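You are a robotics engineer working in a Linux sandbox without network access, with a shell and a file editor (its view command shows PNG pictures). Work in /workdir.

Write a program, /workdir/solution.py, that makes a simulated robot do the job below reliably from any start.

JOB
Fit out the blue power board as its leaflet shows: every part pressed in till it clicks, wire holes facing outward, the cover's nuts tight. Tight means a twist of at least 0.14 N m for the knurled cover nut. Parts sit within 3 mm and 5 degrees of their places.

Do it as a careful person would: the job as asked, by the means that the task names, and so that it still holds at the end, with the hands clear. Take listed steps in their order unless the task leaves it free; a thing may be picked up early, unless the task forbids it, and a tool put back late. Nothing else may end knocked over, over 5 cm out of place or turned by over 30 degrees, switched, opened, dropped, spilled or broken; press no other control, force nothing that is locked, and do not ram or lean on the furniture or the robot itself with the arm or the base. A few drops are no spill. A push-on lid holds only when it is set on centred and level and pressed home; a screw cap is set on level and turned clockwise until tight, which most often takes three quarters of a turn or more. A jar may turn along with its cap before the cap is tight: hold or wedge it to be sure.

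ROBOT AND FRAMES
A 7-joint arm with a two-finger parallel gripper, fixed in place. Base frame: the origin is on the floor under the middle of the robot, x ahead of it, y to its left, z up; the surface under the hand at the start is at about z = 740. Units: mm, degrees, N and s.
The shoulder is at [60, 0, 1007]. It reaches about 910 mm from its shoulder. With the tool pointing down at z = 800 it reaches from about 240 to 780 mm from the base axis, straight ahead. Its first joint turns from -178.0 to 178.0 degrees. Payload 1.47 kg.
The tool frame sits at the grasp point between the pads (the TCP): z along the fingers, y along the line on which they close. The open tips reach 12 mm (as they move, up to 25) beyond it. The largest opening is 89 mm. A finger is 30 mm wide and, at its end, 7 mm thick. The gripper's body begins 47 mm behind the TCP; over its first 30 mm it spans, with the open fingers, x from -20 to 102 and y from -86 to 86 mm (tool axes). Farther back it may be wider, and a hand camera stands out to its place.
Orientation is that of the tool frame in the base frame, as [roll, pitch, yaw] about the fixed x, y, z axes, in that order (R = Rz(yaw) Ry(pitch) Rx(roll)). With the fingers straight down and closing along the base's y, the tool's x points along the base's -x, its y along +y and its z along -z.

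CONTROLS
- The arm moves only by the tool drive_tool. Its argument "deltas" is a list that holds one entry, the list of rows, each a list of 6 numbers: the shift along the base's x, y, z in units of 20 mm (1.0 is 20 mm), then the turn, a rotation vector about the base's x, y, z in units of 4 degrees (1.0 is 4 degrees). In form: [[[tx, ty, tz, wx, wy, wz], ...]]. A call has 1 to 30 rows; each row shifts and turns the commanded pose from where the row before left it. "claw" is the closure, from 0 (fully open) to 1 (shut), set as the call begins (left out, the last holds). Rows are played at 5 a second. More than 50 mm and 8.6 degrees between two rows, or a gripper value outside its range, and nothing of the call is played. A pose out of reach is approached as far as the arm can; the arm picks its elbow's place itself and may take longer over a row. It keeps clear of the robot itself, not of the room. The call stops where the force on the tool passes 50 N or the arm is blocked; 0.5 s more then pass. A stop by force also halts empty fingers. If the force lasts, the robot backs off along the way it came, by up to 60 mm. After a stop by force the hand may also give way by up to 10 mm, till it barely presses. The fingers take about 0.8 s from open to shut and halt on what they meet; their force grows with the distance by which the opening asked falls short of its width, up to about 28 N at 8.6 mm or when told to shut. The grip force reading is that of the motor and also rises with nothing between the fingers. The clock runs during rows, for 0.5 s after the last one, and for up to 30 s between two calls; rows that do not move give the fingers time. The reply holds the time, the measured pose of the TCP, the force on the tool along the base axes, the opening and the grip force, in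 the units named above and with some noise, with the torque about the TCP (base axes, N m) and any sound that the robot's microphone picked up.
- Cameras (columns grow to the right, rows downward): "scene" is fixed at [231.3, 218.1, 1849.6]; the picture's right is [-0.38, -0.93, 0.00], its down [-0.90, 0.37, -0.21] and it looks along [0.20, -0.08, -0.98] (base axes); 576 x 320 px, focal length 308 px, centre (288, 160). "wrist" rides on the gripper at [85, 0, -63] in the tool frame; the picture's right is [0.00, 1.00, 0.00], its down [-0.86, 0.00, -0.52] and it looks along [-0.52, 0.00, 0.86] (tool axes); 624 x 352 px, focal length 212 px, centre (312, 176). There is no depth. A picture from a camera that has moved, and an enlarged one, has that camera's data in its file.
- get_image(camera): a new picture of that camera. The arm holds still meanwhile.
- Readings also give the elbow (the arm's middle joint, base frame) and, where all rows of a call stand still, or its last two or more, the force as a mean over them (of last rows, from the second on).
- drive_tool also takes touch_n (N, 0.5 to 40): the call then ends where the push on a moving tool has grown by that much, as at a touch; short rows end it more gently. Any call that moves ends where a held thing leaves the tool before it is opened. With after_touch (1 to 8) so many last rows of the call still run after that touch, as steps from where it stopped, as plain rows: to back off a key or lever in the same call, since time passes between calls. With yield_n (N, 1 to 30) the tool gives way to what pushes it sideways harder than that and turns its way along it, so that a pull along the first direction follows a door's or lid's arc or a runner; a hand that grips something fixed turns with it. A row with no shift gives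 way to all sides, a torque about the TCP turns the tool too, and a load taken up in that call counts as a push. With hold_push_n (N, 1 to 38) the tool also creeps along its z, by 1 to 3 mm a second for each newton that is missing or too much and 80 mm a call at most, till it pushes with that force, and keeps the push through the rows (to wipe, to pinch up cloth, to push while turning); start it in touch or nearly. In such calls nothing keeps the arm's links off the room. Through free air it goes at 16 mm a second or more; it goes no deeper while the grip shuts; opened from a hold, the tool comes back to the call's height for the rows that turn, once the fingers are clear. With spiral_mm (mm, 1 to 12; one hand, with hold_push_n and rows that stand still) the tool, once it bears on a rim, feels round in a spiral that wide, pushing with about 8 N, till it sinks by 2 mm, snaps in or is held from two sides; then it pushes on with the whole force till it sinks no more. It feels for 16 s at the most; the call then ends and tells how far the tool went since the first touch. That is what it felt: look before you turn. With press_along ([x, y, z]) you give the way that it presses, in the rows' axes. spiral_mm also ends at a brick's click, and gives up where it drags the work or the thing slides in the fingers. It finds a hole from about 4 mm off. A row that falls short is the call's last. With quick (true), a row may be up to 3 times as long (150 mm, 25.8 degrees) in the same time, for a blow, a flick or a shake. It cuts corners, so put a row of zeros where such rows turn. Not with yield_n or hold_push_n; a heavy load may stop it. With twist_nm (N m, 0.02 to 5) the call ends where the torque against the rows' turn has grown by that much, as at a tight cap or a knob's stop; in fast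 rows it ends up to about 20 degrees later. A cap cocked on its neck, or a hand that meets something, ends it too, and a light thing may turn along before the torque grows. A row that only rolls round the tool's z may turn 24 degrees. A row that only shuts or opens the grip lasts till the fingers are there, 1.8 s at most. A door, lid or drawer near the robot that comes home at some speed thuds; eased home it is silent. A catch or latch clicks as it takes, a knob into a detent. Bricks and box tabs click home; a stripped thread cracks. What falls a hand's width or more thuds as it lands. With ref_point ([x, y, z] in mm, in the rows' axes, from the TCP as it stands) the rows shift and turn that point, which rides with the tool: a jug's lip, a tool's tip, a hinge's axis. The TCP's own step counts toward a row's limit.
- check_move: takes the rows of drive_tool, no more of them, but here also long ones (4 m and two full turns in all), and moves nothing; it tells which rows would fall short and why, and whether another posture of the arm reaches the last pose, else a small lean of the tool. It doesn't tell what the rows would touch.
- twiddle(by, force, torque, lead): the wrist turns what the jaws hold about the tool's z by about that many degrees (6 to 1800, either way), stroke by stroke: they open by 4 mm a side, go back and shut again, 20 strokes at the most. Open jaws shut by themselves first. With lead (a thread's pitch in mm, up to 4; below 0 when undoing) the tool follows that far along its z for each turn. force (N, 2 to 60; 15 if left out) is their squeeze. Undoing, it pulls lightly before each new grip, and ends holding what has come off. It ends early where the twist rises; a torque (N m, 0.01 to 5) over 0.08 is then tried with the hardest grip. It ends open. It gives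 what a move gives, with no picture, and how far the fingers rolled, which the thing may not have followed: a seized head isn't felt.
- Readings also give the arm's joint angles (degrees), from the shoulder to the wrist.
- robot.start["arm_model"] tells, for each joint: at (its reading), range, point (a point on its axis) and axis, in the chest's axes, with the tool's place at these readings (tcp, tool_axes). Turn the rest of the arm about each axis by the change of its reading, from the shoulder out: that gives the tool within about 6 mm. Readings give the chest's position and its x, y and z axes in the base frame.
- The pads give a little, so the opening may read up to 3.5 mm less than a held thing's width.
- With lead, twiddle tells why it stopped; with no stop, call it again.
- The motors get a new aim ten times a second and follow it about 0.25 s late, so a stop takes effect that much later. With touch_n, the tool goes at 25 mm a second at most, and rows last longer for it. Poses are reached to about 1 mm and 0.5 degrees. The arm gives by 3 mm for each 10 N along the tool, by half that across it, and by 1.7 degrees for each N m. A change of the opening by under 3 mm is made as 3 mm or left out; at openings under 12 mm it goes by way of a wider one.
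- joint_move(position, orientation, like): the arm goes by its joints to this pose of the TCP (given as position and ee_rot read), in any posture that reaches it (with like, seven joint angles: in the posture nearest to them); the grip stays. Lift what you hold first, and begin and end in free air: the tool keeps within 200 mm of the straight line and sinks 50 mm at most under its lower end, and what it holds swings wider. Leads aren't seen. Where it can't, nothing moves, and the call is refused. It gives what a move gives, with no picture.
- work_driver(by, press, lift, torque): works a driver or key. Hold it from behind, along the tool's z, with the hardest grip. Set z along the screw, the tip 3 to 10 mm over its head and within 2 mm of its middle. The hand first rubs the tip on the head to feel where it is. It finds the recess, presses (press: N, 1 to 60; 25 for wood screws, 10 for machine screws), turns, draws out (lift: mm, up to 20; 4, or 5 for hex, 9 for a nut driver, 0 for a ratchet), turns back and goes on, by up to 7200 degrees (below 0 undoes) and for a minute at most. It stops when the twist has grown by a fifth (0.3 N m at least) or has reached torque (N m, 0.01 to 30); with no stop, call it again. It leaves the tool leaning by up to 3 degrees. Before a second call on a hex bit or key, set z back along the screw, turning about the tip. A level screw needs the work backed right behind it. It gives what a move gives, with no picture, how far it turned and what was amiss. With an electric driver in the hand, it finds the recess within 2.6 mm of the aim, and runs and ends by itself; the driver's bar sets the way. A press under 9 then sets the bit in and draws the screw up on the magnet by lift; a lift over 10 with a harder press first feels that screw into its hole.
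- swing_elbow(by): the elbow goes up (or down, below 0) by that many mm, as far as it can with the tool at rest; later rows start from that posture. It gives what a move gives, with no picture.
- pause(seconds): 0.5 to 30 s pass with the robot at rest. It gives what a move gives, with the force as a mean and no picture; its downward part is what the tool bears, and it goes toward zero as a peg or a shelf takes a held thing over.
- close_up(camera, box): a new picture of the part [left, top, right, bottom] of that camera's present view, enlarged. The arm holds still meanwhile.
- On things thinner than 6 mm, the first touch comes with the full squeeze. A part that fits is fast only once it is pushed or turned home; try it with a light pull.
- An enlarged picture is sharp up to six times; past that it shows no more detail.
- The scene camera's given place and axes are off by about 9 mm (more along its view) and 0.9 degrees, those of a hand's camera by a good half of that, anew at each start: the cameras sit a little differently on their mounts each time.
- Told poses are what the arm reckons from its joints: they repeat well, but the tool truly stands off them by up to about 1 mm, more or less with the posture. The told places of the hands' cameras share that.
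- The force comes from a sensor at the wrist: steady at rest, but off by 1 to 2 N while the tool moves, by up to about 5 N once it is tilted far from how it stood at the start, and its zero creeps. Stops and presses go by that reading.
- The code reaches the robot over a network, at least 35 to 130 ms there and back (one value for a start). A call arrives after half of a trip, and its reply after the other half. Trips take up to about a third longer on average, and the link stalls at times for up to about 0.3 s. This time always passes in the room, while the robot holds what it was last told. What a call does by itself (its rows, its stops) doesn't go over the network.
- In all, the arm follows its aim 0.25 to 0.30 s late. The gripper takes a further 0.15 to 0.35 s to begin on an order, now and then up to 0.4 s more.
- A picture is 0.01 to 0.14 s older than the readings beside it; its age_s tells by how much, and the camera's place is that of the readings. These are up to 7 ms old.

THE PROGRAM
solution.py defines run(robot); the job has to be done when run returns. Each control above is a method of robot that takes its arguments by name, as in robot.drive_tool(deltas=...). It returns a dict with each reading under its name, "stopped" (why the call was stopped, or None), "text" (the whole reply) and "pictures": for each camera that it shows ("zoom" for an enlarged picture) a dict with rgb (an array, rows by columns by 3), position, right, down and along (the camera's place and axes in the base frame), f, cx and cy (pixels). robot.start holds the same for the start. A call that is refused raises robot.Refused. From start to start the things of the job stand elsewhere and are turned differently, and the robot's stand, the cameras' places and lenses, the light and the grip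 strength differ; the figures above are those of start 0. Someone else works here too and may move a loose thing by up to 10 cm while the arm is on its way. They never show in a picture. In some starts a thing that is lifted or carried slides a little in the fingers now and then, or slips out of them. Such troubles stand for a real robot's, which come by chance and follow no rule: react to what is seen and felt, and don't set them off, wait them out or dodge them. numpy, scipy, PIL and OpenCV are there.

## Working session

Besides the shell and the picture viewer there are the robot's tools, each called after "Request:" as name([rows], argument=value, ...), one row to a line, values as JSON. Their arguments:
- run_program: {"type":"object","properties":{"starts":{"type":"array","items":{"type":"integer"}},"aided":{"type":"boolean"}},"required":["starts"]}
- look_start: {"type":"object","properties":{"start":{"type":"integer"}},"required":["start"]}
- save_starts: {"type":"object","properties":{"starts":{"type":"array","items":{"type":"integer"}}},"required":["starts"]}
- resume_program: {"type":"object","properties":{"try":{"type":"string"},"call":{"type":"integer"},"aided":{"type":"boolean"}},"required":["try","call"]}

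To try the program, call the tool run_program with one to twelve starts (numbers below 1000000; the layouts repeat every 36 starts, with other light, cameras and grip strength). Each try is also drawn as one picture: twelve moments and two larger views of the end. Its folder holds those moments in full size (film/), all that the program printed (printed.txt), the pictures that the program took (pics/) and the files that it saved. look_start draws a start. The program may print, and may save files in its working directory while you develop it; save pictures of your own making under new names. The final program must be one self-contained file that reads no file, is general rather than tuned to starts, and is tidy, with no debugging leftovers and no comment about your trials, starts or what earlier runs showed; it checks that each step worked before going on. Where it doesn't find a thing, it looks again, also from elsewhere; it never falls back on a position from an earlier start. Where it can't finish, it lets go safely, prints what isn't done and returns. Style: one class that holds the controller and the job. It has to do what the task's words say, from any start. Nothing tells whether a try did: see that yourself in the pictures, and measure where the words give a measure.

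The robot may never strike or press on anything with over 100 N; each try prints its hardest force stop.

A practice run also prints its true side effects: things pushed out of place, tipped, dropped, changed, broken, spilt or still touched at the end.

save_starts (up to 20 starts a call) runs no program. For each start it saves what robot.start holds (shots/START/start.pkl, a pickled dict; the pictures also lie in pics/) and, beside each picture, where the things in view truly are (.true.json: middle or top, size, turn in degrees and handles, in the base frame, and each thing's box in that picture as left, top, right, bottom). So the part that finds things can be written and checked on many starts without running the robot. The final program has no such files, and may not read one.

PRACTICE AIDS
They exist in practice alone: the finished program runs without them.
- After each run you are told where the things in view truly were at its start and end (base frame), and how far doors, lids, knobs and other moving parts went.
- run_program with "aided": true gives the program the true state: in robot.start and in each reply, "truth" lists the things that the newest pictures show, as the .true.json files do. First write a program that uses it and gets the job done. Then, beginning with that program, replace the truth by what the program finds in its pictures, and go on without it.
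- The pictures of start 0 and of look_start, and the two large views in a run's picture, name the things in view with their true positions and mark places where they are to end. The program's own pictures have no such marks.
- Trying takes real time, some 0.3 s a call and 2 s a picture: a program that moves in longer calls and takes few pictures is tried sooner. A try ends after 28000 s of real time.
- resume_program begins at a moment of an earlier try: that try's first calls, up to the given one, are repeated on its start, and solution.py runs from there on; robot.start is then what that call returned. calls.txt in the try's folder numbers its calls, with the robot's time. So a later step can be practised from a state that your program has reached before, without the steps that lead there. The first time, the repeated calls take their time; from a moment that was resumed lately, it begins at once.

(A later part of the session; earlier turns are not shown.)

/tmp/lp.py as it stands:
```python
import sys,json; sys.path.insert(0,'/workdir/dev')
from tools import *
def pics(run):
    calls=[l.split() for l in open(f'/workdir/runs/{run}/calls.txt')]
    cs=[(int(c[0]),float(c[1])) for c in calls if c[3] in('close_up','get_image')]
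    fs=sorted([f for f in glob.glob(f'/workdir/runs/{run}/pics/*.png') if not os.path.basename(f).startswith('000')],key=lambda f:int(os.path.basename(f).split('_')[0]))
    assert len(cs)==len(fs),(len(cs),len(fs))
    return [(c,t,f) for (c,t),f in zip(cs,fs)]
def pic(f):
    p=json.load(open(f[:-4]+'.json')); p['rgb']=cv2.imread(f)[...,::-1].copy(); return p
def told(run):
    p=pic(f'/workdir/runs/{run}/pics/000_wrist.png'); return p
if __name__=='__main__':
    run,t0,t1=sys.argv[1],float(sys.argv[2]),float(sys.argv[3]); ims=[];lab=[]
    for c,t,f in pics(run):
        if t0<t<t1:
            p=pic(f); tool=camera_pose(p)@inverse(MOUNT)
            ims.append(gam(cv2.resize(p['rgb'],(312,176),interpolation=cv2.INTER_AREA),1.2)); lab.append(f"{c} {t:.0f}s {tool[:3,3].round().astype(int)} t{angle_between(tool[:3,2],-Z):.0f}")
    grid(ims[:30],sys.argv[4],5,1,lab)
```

```bash
cd /workdir; export OMP_NUM_THREADS=1; (python3 /tmp/lp.py 034_start200 765 840 /tmp/a200.png; python3 /tmp/lp.py 034_start200 1130 1165 /tmp/b200.png) & (python3 /tmp/lp.py 034_start191 1110 1195 /tmp/a191.png; python3 /tmp/lp.py 034_start213 240 430 /tmp/a213.png; python3 /tmp/lp.py 034_start196 160 330 /tmp/a196.png); wait; awk '$2>805 && $2<835' runs/034_start200/calls.txt | tr '\n' ';'; echo;  awk '$2>1150 && $2<1175' runs/034_start191/calls.txt | tr '\n' ';'; for f in viewpoints way_out route_to in_the_open; do awk "/^def $f\\(/{p=1;print;next} /^def |^# ---|^class |^[A-Z]/{p=0} p" solution.py; done
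```

```text
565 805.5 s joint_move;566 805.6 s close_up;567 808.9 s joint_move;568 809.0 s close_up;569 810.5 s joint_move;570 810.6 s close_up;571 812.2 s joint_move;572 813.8 s joint_move;573 815.8 s drive_tool;574 815.9 s close_up;575 819.4 s drive_tool;576 820.5 s drive_tool;577 821.4 s drive_tool;578 822.8 s joint_move;579 824.2 s joint_move;580 826.2 s drive_tool;581 827.2 s drive_tool;582 829.7 s drive_tool;583 832.5 s joint_move;584 834.3 s joint_move;585 834.4 s close_up;
795 1150.3 s drive_tool;796 1152.6 s drive_tool;797 1154.1 s joint_move;798 1154.2 s close_up;799 1156.0 s joint_move;800 1156.1 s close_up;801 1158.3 s joint_move;802 1160.0 s drive_tool;803 1160.1 s close_up;804 1163.5 s drive_tool;805 1164.7 s drive_tool;806 1165.6 s drive_tool;807 1167.8 s joint_move;808 1170.2 s drive_tool;809 1172.2 s joint_move;810 1174.1 s joint_move;811 1174.2 s close_up;def viewpoints(scene, mount, point, radius, distance, count):
    """Tool poses from which the camera sees a ball about a point from different sides."""
    ways = np.array([turn(Z * azimuth) @ turn(Y * polar)[:, 2]
                     for polar in (12, 32, 46) for azimuth in range(0, 360, 30)])
    spans = np.arange(radius, distance, 3.0)
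    hidden_by = -clearance(scene.terrain.snug, point + spans[:, None] * ways[:, None])
    tools, looks, costs = [], [], []
    for way, blocked in zip(ways, hidden_by):
        for yaw in (0, 60, -60, 120, -120, 180):
            for far in (1, 1.3):
                tool = viewing_pose(mount, point + way * distance * far, point, bearing_of(point) + yaw)
                x, y, z = carry(inverse(tool @ mount), point)
                ball = carry(inverse(tool), point + 0.8 * radius * sphere_points(12))
                framed = abs(x) < 0.75 * z and -0.6 * z < y < 0.3 * z
                if framed and not hidden(ball, mount[:3, 3], hand_boxes(WIDEST)).any():
                    tools.append(tool)
                    looks.append(way)
                    costs.append(np.clip(blocked + 3, 0, 9) / 3 + 3 * (far - 1) + abs(x / z) / 2)
    tools, looks, costs = map(np.array, (tools, looks, costs))
    joints, good = reachable(scene.arm, scene.terrain, tools)
    good &= in_the_open(scene.terrain, tools, WIDEST) > 25
    chosen, last, spread = [], scene.joints, np.full(len(tools), 48.0)
    for _ in range(count * good.any()):
        total = costs + strain(scene.arm, joints) + np.abs(joints - last).max(1) / 130 - spread / 12
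        best = np.argmin(np.where(good, total - (not chosen) * (looks[:, 2] < 0.9), np.inf))
        chosen.append(tools[best])
        last, spread = joints[best], np.minimum(spread, angle_between(looks, looks[best]))
    return chosen


def way_out(scene, tool, opening, load, height):
    """Tool poses that lead up to a height and then away from tall things, ending in the open."""
    lowest = carry(tool, np.vstack([hand_corners(round(opening)), load]))[:, 2].min()
    above = shifted(tool, Z * max(0, TABLE + height - lowest))
    inward = unit((np.array([430, 0, 0]) - above[:3, 3]) * (1, 1, 0))
    tries = shifted(above, np.array([inward * far + Z * up for far in (0, 25, 50, 90, 140) for up in (0, 30)]))
    room = np.minimum(in_the_open(scene.terrain, tries, opening, load) - 15, 0)
    return [above, tries[np.argmax(room - 99 * ~reachable(scene.arm, scene.terrain, tries)[1])]]


def route_to(scene, target, opening, load):
    """Postures that lead from the arm's present one to a pose in the open, clear of everything."""
    arm, last, best = scene.arm, postures(scene.arm, target[None])[0][0], (-np.inf, None)
    ends = forward(arm, np.array([scene.joints, last]))[0][:, :3, 3]
    reaches = length(ends[:, :2])
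    for inward, up in ((0, 0), (40, 50), (100, 120), (170, 220)):
        shares = np.maximum(reaches - inward, np.minimum(reaches, 380)) / reaches
        stops = [bent_to(arm, joints, end * (share, share, 1) + Z * up)
                 for joints, end, share in zip((scene.joints, last), ends, shares) if up]
        route = [scene.joints]
        for stop in stops + [last]:
            route += joint_route(arm, route[-1], stop)
        path = np.vstack([np.linspace(a, b, int(np.abs(b - a).max() / 4) + 2) for a, b in zip(route, route[1:])])
        room = min(in_the_open(scene.terrain, forward(arm, path)[0], opening, load).min(),
                   arm_room(arm, scene.terrain, path).min() + 20)
        best = max(best, (room, route[1:]), key=lambda pair: pair[0])
        if room > 10:
            break
    return best[1]


def in_the_open(terrain, tools, opening, load=None):
    """How high the hand, and the points of what it carries, are above all that is near them."""
    points = hand_points(round(opening))[1][::2]
    points = np.vstack([points, hand_corners(round(opening))] + ([] if load is None else [load]))
    return clearance(terrain.wide, carry(tools, points))
```

View /tmp/a200.png

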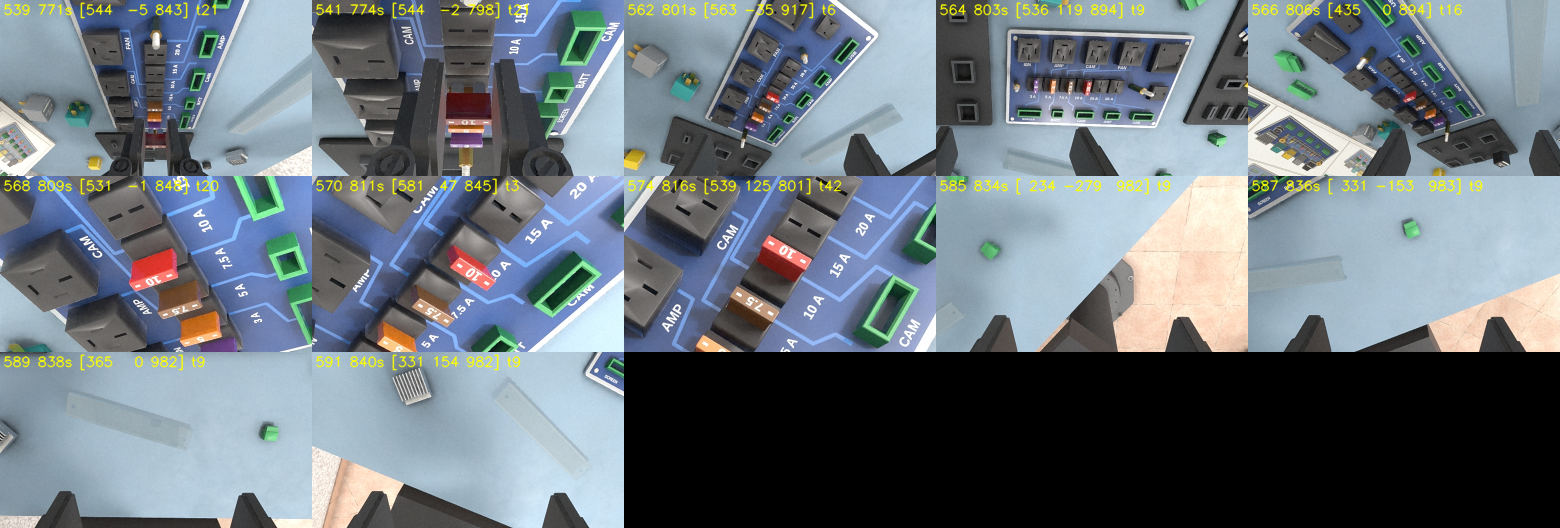

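View /tmp/a191.png

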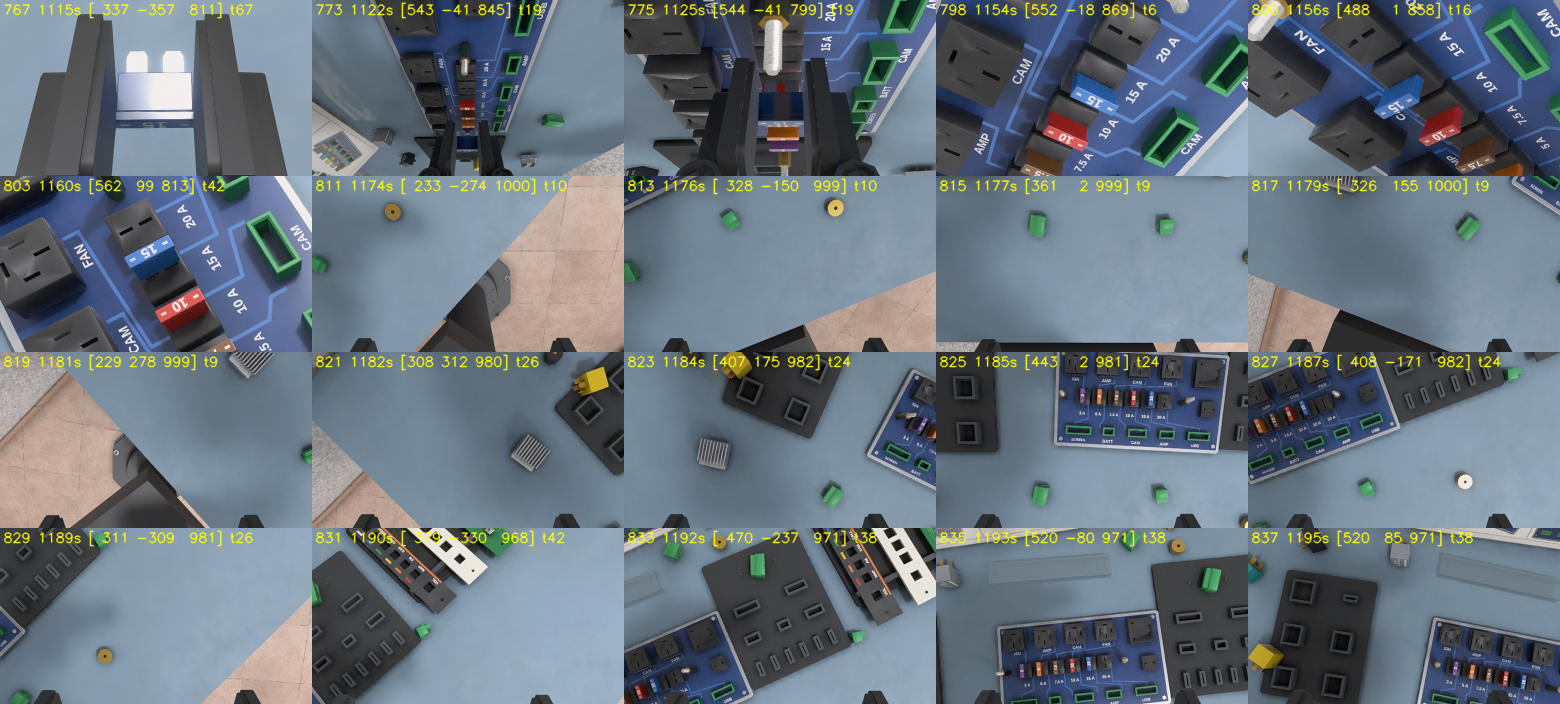

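View /tmp/a213.png

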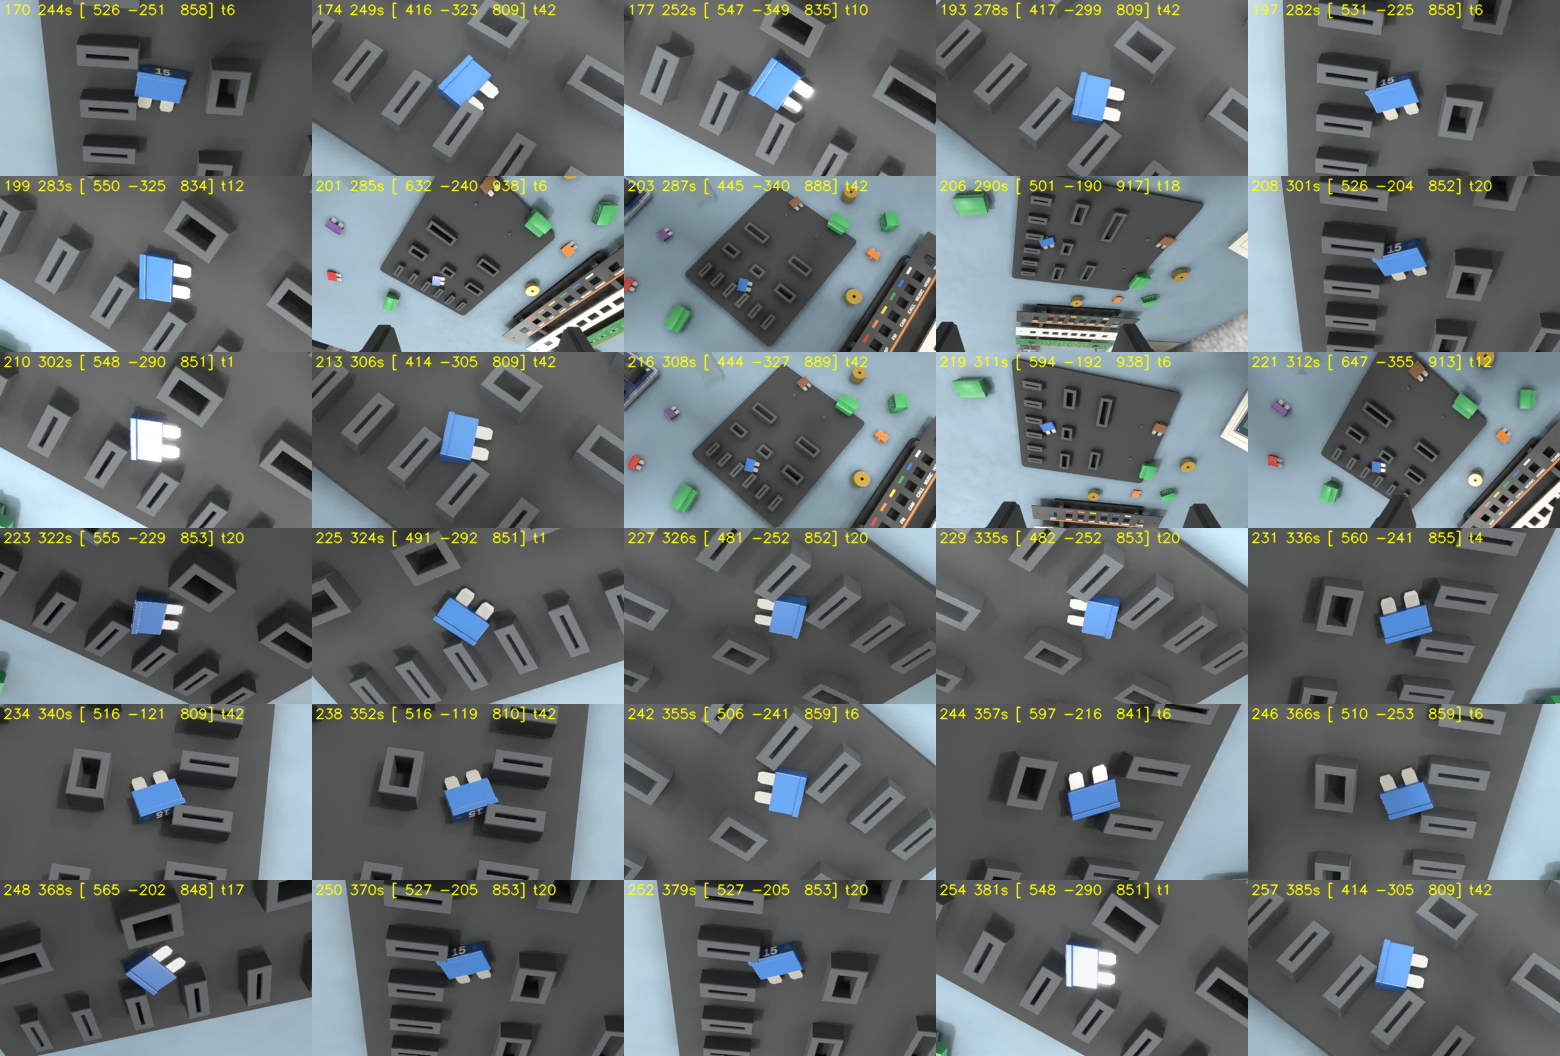

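View /tmp/a196.png

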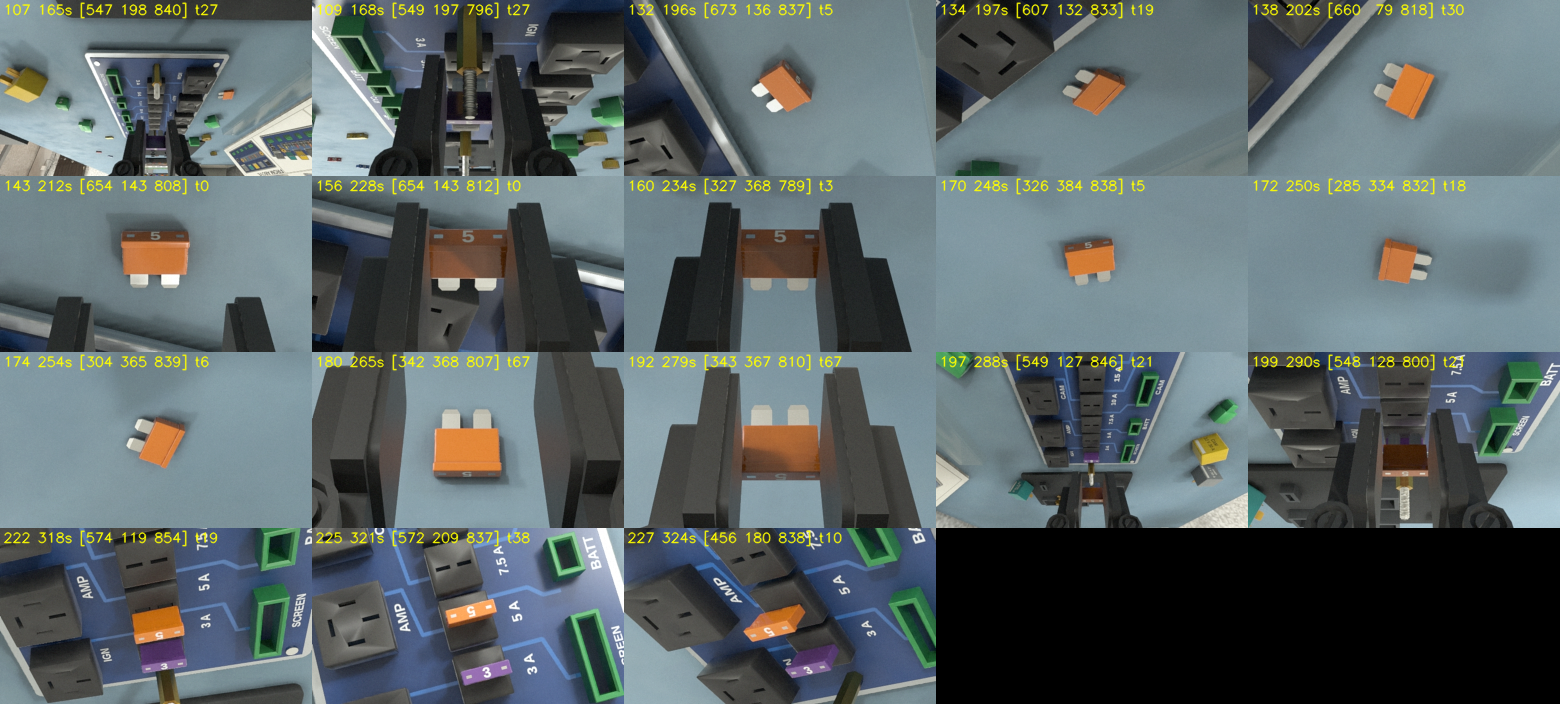

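View /tmp/b200.png

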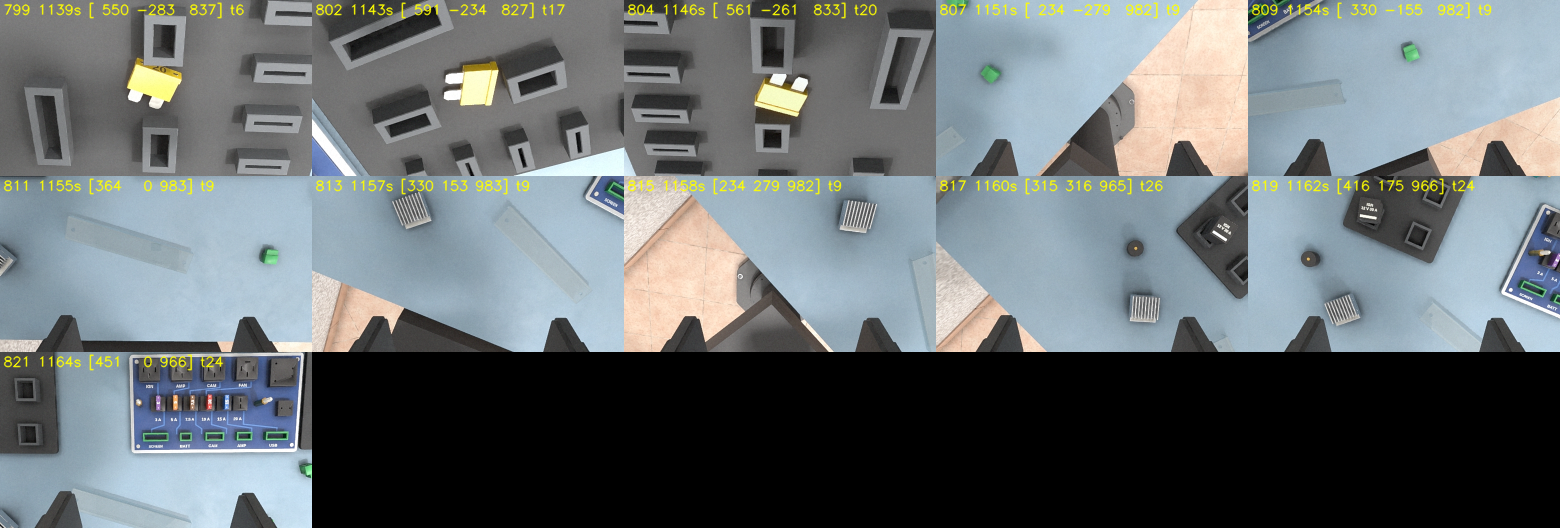

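```bash
cd /workdir; export OMP_NUM_THREADS=1; (python3 /tmp/lp.py 034_start196 510 995 /tmp/a196.png) & (python3 /tmp/lp.py 034_start196 1060 1345 /tmp/b196.png); wait; for r in runs/03[0-4]_* runs/02[5-9]_*; do a=$(stat -c %Y $r/pics/000_wrist.png 2>/dev/null); b=$(stat -c %Y $r/calls.txt); f=$(ls -t $r/pics | head -1); c=$(stat -c %Y $r/pics/$f); echo "$r real $((b-a)) $((c-a)) sim $(tail -1 $r/calls.txt | cut -d' ' -f2)"; done | tail -50 | awk '{print $1,$3,$4,$6}' | tr '\n' ';'; echo; grep -n "self.grip(" solution.py; for f in roomier_ways choose_drag choose_grasp jaw_options grasps_of; do awk "/^def $f\\(/{p=1;print;next} /^def |^# ---|^class |^[A-Z]/{p=0} p" solution.py; done; cat /tmp/ps.py | head -40
```

```text
runs/031_start189 0 0 1399.4;runs/031_start190 0 0 3055.1;runs/031_start198 0 0 4352.7;runs/033_start157 0 0 144.1;runs/033_start168 0 0 119.5;runs/033_start169 0 0 154.2;runs/033_start174 0 0 143.7;runs/033_start182 0 0 164.1;runs/033_start186 0 0 144.2;runs/033_start188 0 0 151.5;runs/033_start189 0 0 163.1;runs/033_start190 0 0 141.2;runs/033_start198 0 0 151.2;runs/034_start181 0 0 3239.7;runs/034_start183 0 0 2505.9;runs/034_start191 0 0 2125.5;runs/034_start196 0 0 3165.0;runs/034_start200 0 0 2679.7;runs/034_start202 0 0 3132.4;runs/034_start207 0 0 3093.7;runs/034_start212 0 0 3117.1;runs/034_start213 0 0 1377.7;runs/034_start215 0 0 3635.8;runs/025_start12 0 0 276.3;runs/026_start41 0 0 3996.4;runs/026_start47 0 0 2937.7;runs/026_start56 0 0 3130.2;runs/026_start60 0 0 4019.0;runs/027_start73 0 0 3360.3;runs/027_start79 0 0 3026.7;runs/027_start88 0 0 2905.4;runs/027_start96 0 0 4046.2;runs/028_start121 0 0 125.0;runs/028_start123 0 0 ;runs/028_start125 0 0 ;runs/028_start127 0 0 ;runs/028_start129 0 0 ;runs/028_start131 0 0 122.3;runs/028_start132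 0 0 ;runs/028_start133 0 0 91.7;runs/028_start134 0 0 117.1;runs/028_start137 0 0 ;runs/028_start138 0 0 118.5;runs/028_start142 0 0 ;runs/029_start157 0 0 3153.9;runs/029_start167 0 0 2998.0;runs/029_start168 0 0 3265.7;runs/029_start169 0 0 2871.4;runs/029_start170 0 0 6735.8;runs/029_start174 0 0 2878.0;
2063:        self.grip(max(hold.width + play, 13))
2168:        self.grip(WIDEST)
2182:            self.grip(opening)
2193:        self.grip(WIDEST)
2371:        self.grip(grasp.opening)
2390:            self.grip(0)
2393:            self.grip(grasp.opening)
2408:        self.grip(WIDEST)
2425:        self.grip(0)
2530:        self.grip(0)
2541:            self.grip(45)
2590:                    self.grip(36)
def roomier_ways(terrain, part, least):
    """Level shifts that take a part toward where it has at least so much more room, each with its worth."""
    shape = part.shape
    points = carry(part.frame, skin(shape)[::len(skin(shape)) // 300])
    middle, floor = carry(part.frame, shape.body.mean(0)), points[:, 2].min() - TABLE
    points[:, :2] += 0.22 * (middle - points)[:, :2]
    walls, ledge = (-widened(-terrain.fine, reach) for reach in (1, 5))
    room = np.minimum(ndimage.distance_transform_edt(terrain.snug < max(0, floor) + 3), shape.radius + 14)
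    spans = np.arange(0, 130, 4.0)
    for way in turn(Z * np.arange(0, 360, 15)[:, None])[:, :, 0]:
        above = clearance(walls, points + spans[:, None, None] * way)
        ends = middle + spans[:, None] * way
        inland = terrain.inland[cells(terrain.inland, ends)]
        free = np.logical_and.accumulate((above > min(0, above[0]) - 1) & (inland >= min(inland[0], 45)))
        worth = room[cells(room, ends)] - spans / 16 - np.maximum(0, length(ends[:, :2]) - 740) / 4
        worth[1:] -= 5 * np.logical_or.accumulate(ledge[cells(ledge, ends[1:])] < floor - 3)
        best = 3 + np.argmax(np.where(free, worth, -np.inf)[3:])
        if free[best] and worth[best] > worth[0] + least:
            yield worth[best], way * min(spans[best], 70)
            if spans[best] > 44:
                yield worth[best] - 4, way * 36


def choose_drag(scene, part):
    """How to draw the cover sideways into the open, with the shut fingertips on its top: the pose in which
    they touch it and the way; or None."""
    terrain, points = scene.terrain, carry(part.frame, skin(COVER)[::40])
    ways = [unit(part.frame[:3, 1] * (1, 1, 0)) * far for far in (-35, -20, 20, 35)]
    ways = [way for way in ways if min(clearance(terrain.fine, points + way * share) for share in (0.5, 1)) > -3]
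    if not ways:
        return None
    way = max(ways, key=lambda way: terrain.room[cells(terrain.room, points + way)].mean())
    yaws, tilts = np.array(list(product(range(0, 360, 30), (0, -15, 15, -30, 30)))).T
    hands = turn(Z * yaws[:, None]) @ DOWN @ turn(Y * tilts[:, None])
    edges = np.c_[-PAD * np.sign(hands[:, 2, 0].round(3)), 0 * tilts, 0 * tilts + tip_of(0)]
    tools = pose(carry(part.frame, Z * 15) + unit(way) * 5 - np.einsum("nij,nj->ni", hands, edges), hands)
    room = np.min([hand_room(terrain, shifted(tools, way * share), (0,)) for share in (0, 0.5, 1)], 0)
    good = room > 2
    best = cheapest(scene.arm, terrain, scene.joints, tools[good], (np.abs(tilts) / 15 + 20 / np.abs(room + 5))[good])
    return None if best is None else Record(tool=tools[good][best], way=way)


def choose_grasp(scene, part, to_fit=True):
    """The grasp that brings a part nearest to being fitted, or None."""
    shape, choices = part.shape, []
    for bundle in grasps_of(part, scene.arm, scene.terrain):
        held = inverse(bundle.tools) @ bundle.squared
        risks = bundle.costs + sum(3.0 for failed in part.failed if gap(failed, bundle.tools[0])[1] < 25)
        ways = list(resting_ways(part, held, bundle.width))
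        if to_fit and upright(shape, held[0]):
            costs = fitting_costs(scene, part, held, bundle.width)
            if np.isfinite(costs).any():
                tools = shifted(seats_of(part, scene.fixtures[0]), Z * 20) @ inverse(held[0])
                cost = costs[reachable(scene.arm, scene.terrain, tools)[1]].min(0, initial=np.inf)
                ways.append((FIT, Z, cost + gap(bundle.squared, part.frame)[1] / 3, np.isfinite(cost)))
        for purpose, _, cost, good in ways:
            total = risks + cost + (risks > RISKY) * 2 * risks
            best = np.flatnonzero(good)[np.argsort(total[good])][:3]
            choices += [(total[k], purpose, bundle, bundle.tools[k], held[k], risks[k]) for k in best]
    for cost, purpose, bundle, tool, held, risk in sorted(choices, key=lambda choice: choice[0])[:600]:
        path = shifted(tool, np.array([0, 6, 12, 24, 40])[:, None] * bundle.up)
        if (hand_room(scene.terrain, path, (bundle.opening,), bundle.fingers).min() > 0
                and reachable(scene.arm, scene.terrain, path[::4])[1].all()
                and (purpose != FIT or seat_for(scene, part, held, bundle.width) is not None)):
            return Record(tool=tool, held=held, purpose=purpose, cost=cost, risk=risk, width=bundle.width,
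                          span=bundle.span, opening=bundle.opening, up=bundle.up)
    return None


def jaw_options(part):
    """Ways to close the jaws on a part: the direction, the part's pose once they have squared it,
    the corners that they have to span, and a cost."""
    shape, frame = part.shape, part.frame
    body, middle = box_corners(shape.body), carry(frame, shape.body.mean(0))
    if shape.radial:
        level = unit(np.cross(frame[:3, 2], Z + 0.001 * X))
        for angle in range(0, 180, 15):
            closing = turn(frame[:3, 2] * angle) @ level
            if abs(closing[2]) < 0.55:
                yield closing, frame, shape.hulls[0], 3 * abs(closing[2])
    for k in (2,) if shape.radial else (1,) if shape is COVER else (0, 1, 2):
        axis, corners, cost = frame[:3, k], shape.corners if k == 2 else body, 5.0 * (k == 2)
        slope = abs(90 - angle_between(axis, Z))
        if 3 < slope < 42:
            yield axis, frame, corners, cost + slope / 25
        for skew in (0, -14, 14, -28, 28)[:1 if shape is COVER else 5] * bool(slope < 25):
            closing = turn(Z * skew) @ unit(axis * (1, 1, 0))
            spin = aligning(axis, closing)
            yield (closing, pose(middle - spin @ middle, spin) @ frame, corners,
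                   cost + (slope > 3) * (0.5 + slope / 30) + abs(skew) / 3.5)


def grasps_of(part, arm, terrain):
    """The ways to take a part that seem clear of the terrain, in bundles that differ by shifts only."""
    shape = part.shape
    for closing, squared, corners, cost in jaw_options(part):
        reach = carry(part.frame, corners) @ closing
        width, centre = np.ptp(carry(squared, corners) @ closing), carry(squared, shape.body.mean(0))
        centre = centre + closing * ((reach.min() + reach.max()) / 2 - centre @ closing)
        spots, patch = bearing_spots(shape, squared, closing)
        spots, tip = carry(squared, spots), tip_of(width)
        up, side, rotations = grasp_rotations(closing, squared[:3, 2])
        within_reach = reachable(arm, terrain, pose(centre - rotations[:, :, 2] * tip, rotations))[1]
        top, depths = (spots @ up).max(), np.array([4.5, 7.5, 10, 13, 17, 21.0])
        sag = width / 2 * abs(part.frame[:3, :3] @ (closing @ squared[:3, :3]) @ up)
        offsets = np.arange(-16, 16.1, 1 if shape is FUSE else 2)
        for rotation in rotations[within_reach]:
            drop = PAD * abs(rotation[:, 0] @ up)
            deepest = pose(centre + offsets[:, None] * side + up * (top - depths[-1] + drop - centre @ up)
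                           - rotation[:, 2] * tip, rotation)
            for play, fingers, dear in ((10, "roomy", 0), (9, "snug", 0.8), (4.5, "snug", 2.0)):
                opening = np.ptp(reach) + play
                lift = (0.6 - hand_room(terrain, deepest, (width, opening), fingers)) / up[2]
                lifts = np.maximum(lift[:, None], depths[-1] - depths)
                tools = shifted(deepest[:, None], lifts[..., None] * up)
                local = (spots - up * sag - tools[..., None, :3, 3]) @ rotation
                inset = 2.5 if len(spots) == 25 else 0
                borne = (np.abs(local[..., 0]) < PAD - inset) & (local[..., 2] < tip - 0.3 - inset * drop / PAD)
                size = patch * borne.mean(-1) ** (1 if inset else 0.5)
                aside = np.abs(np.sum(borne * (local[..., 0] - local[..., 0].mean(-1, keepdims=True)), -1)
                               / np.maximum(borne.sum(-1), 1))
                costs = (cost + dear + 14 / np.maximum(size, 0.1) + 3 * np.maximum(0, 4.4 - size) + 0.08 * aside
                         + 0.02 * np.abs(local[..., 0].mean(-1)) + 0.5 * (lift[:, None] > lifts - 0.1)
                         + max(0, angle_between(rotation[:, 2], -Z) - 58) / 16)
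                fresh = np.diff(lifts, prepend=99) < -0.5
                good = (size > 3.2) & fresh & (local[..., 2].min(-1) > tip - 36)
                if good.any():
                    yield Record(tools=tools[good], costs=costs[good], squared=squared, width=width,
                                 span=np.ptp(reach), opening=opening, up=up, fingers=fingers)
                if lift.min() < 1:
                    break


import sys; sys.path.insert(0,'/tmp')
from l1 import *
def plan(s,p,n=9):
    out=[]; t=time.time()
    for r in range(n):
        sc=s.scene(p); g=choose_grasp(sc,p)
        if g is None or g.risk>RISKY:
            pl=p.shoves<2 and p.shape is not COVER and choose_shove(sc,p,3) or g is None and choose_shove(sc,p,-12)
            if pl: p.shoves+=1; p.frame=on_support(p.shape,shifted(p.frame,pl.way),sc.terrain); out.append('shove'); continue
        if g is None: out.append('NONE'); break
        p.shoves=min(p.shoves,1); s.joints=postures(s.arm,g.tool[None])[0][0]; sc.joints=s.joints
        out.append('FSLK'[g.purpose]+'%.0f/t%.0f'%(g.risk,angle_between(g.tool[:3,2],-Z)))
        if seat_for(sc,p,g.held,g.width,.9) is not None: out.append('ok'); break
        f=choose_rest(sc,p,g.held,g.width); p.rests.append(f); up=f[2,:3].round()
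        if p.shape is FUSE and abs(f[2,2])<.9 and abs(f[2,2])>.3:
            ax=unit(np.cross(f[:3,2],Z)); f=pose(f[:3,3],aligning(f[:3,2],unit(f[:3,2]*(1,1,0)))@f[:3,:3])
        f=shifted(f,Z*(TABLE-carry(f,p.shape.corners)[:,2].min())); p.frame=f; out.append(f'{f[:2,3].round()}{up}')
    print(p.name,' '.join(out),'%.0fs'%(time.time()-t),flush=True)
if __name__=='__main__':
  k,n,name=sys.argv[1:4]; s=restore(f'031_start{k}',int(k),n); fitted(s,name); plan(s,part(s,name))
ls: cannot access 'runs/025_start12/pics': No such file or directory
stat: cannot statx 'runs/025_start12/pics/': No such file or directory
stat: cannot statx 'runs/028_start123/calls.txt': No such file or directory
tail: cannot open 'runs/028_start123/calls.txt' for reading: No such file or directory
stat: cannot statx 'runs/028_start125/calls.txt': No such file or directory
tail: cannot open 'runs/028_start125/calls.txt' for reading: No such file or directory
stat: cannot statx 'runs/028_start127/calls.txt': No such file or directory
tail: cannot open 'runs/028_start127/calls.txt' for reading: No such file or directory
stat: cannot statx 'runs/028_start129/calls.txt': No such file or directory
tail: cannot open 'runs/028_start129/calls.txt' for reading: No such file or directory
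stat: cannot statx 'runs/028_start132/calls.txt': No such file or directory
tail: cannot open 'runs/028_start132/calls.txt' for reading: No such file or directory
stat: cannot statx 'runs/028_start137/calls.txt': No such file or directory
tail: cannot open 'runs/028_start137/calls.txt' for reading: No such file or directory
stat: cannot statx 'runs/028_start142/calls.txt': No such file or directory
tail: cannot open 'runs/028_start142/calls.txt' for reading: No such file or directory
```

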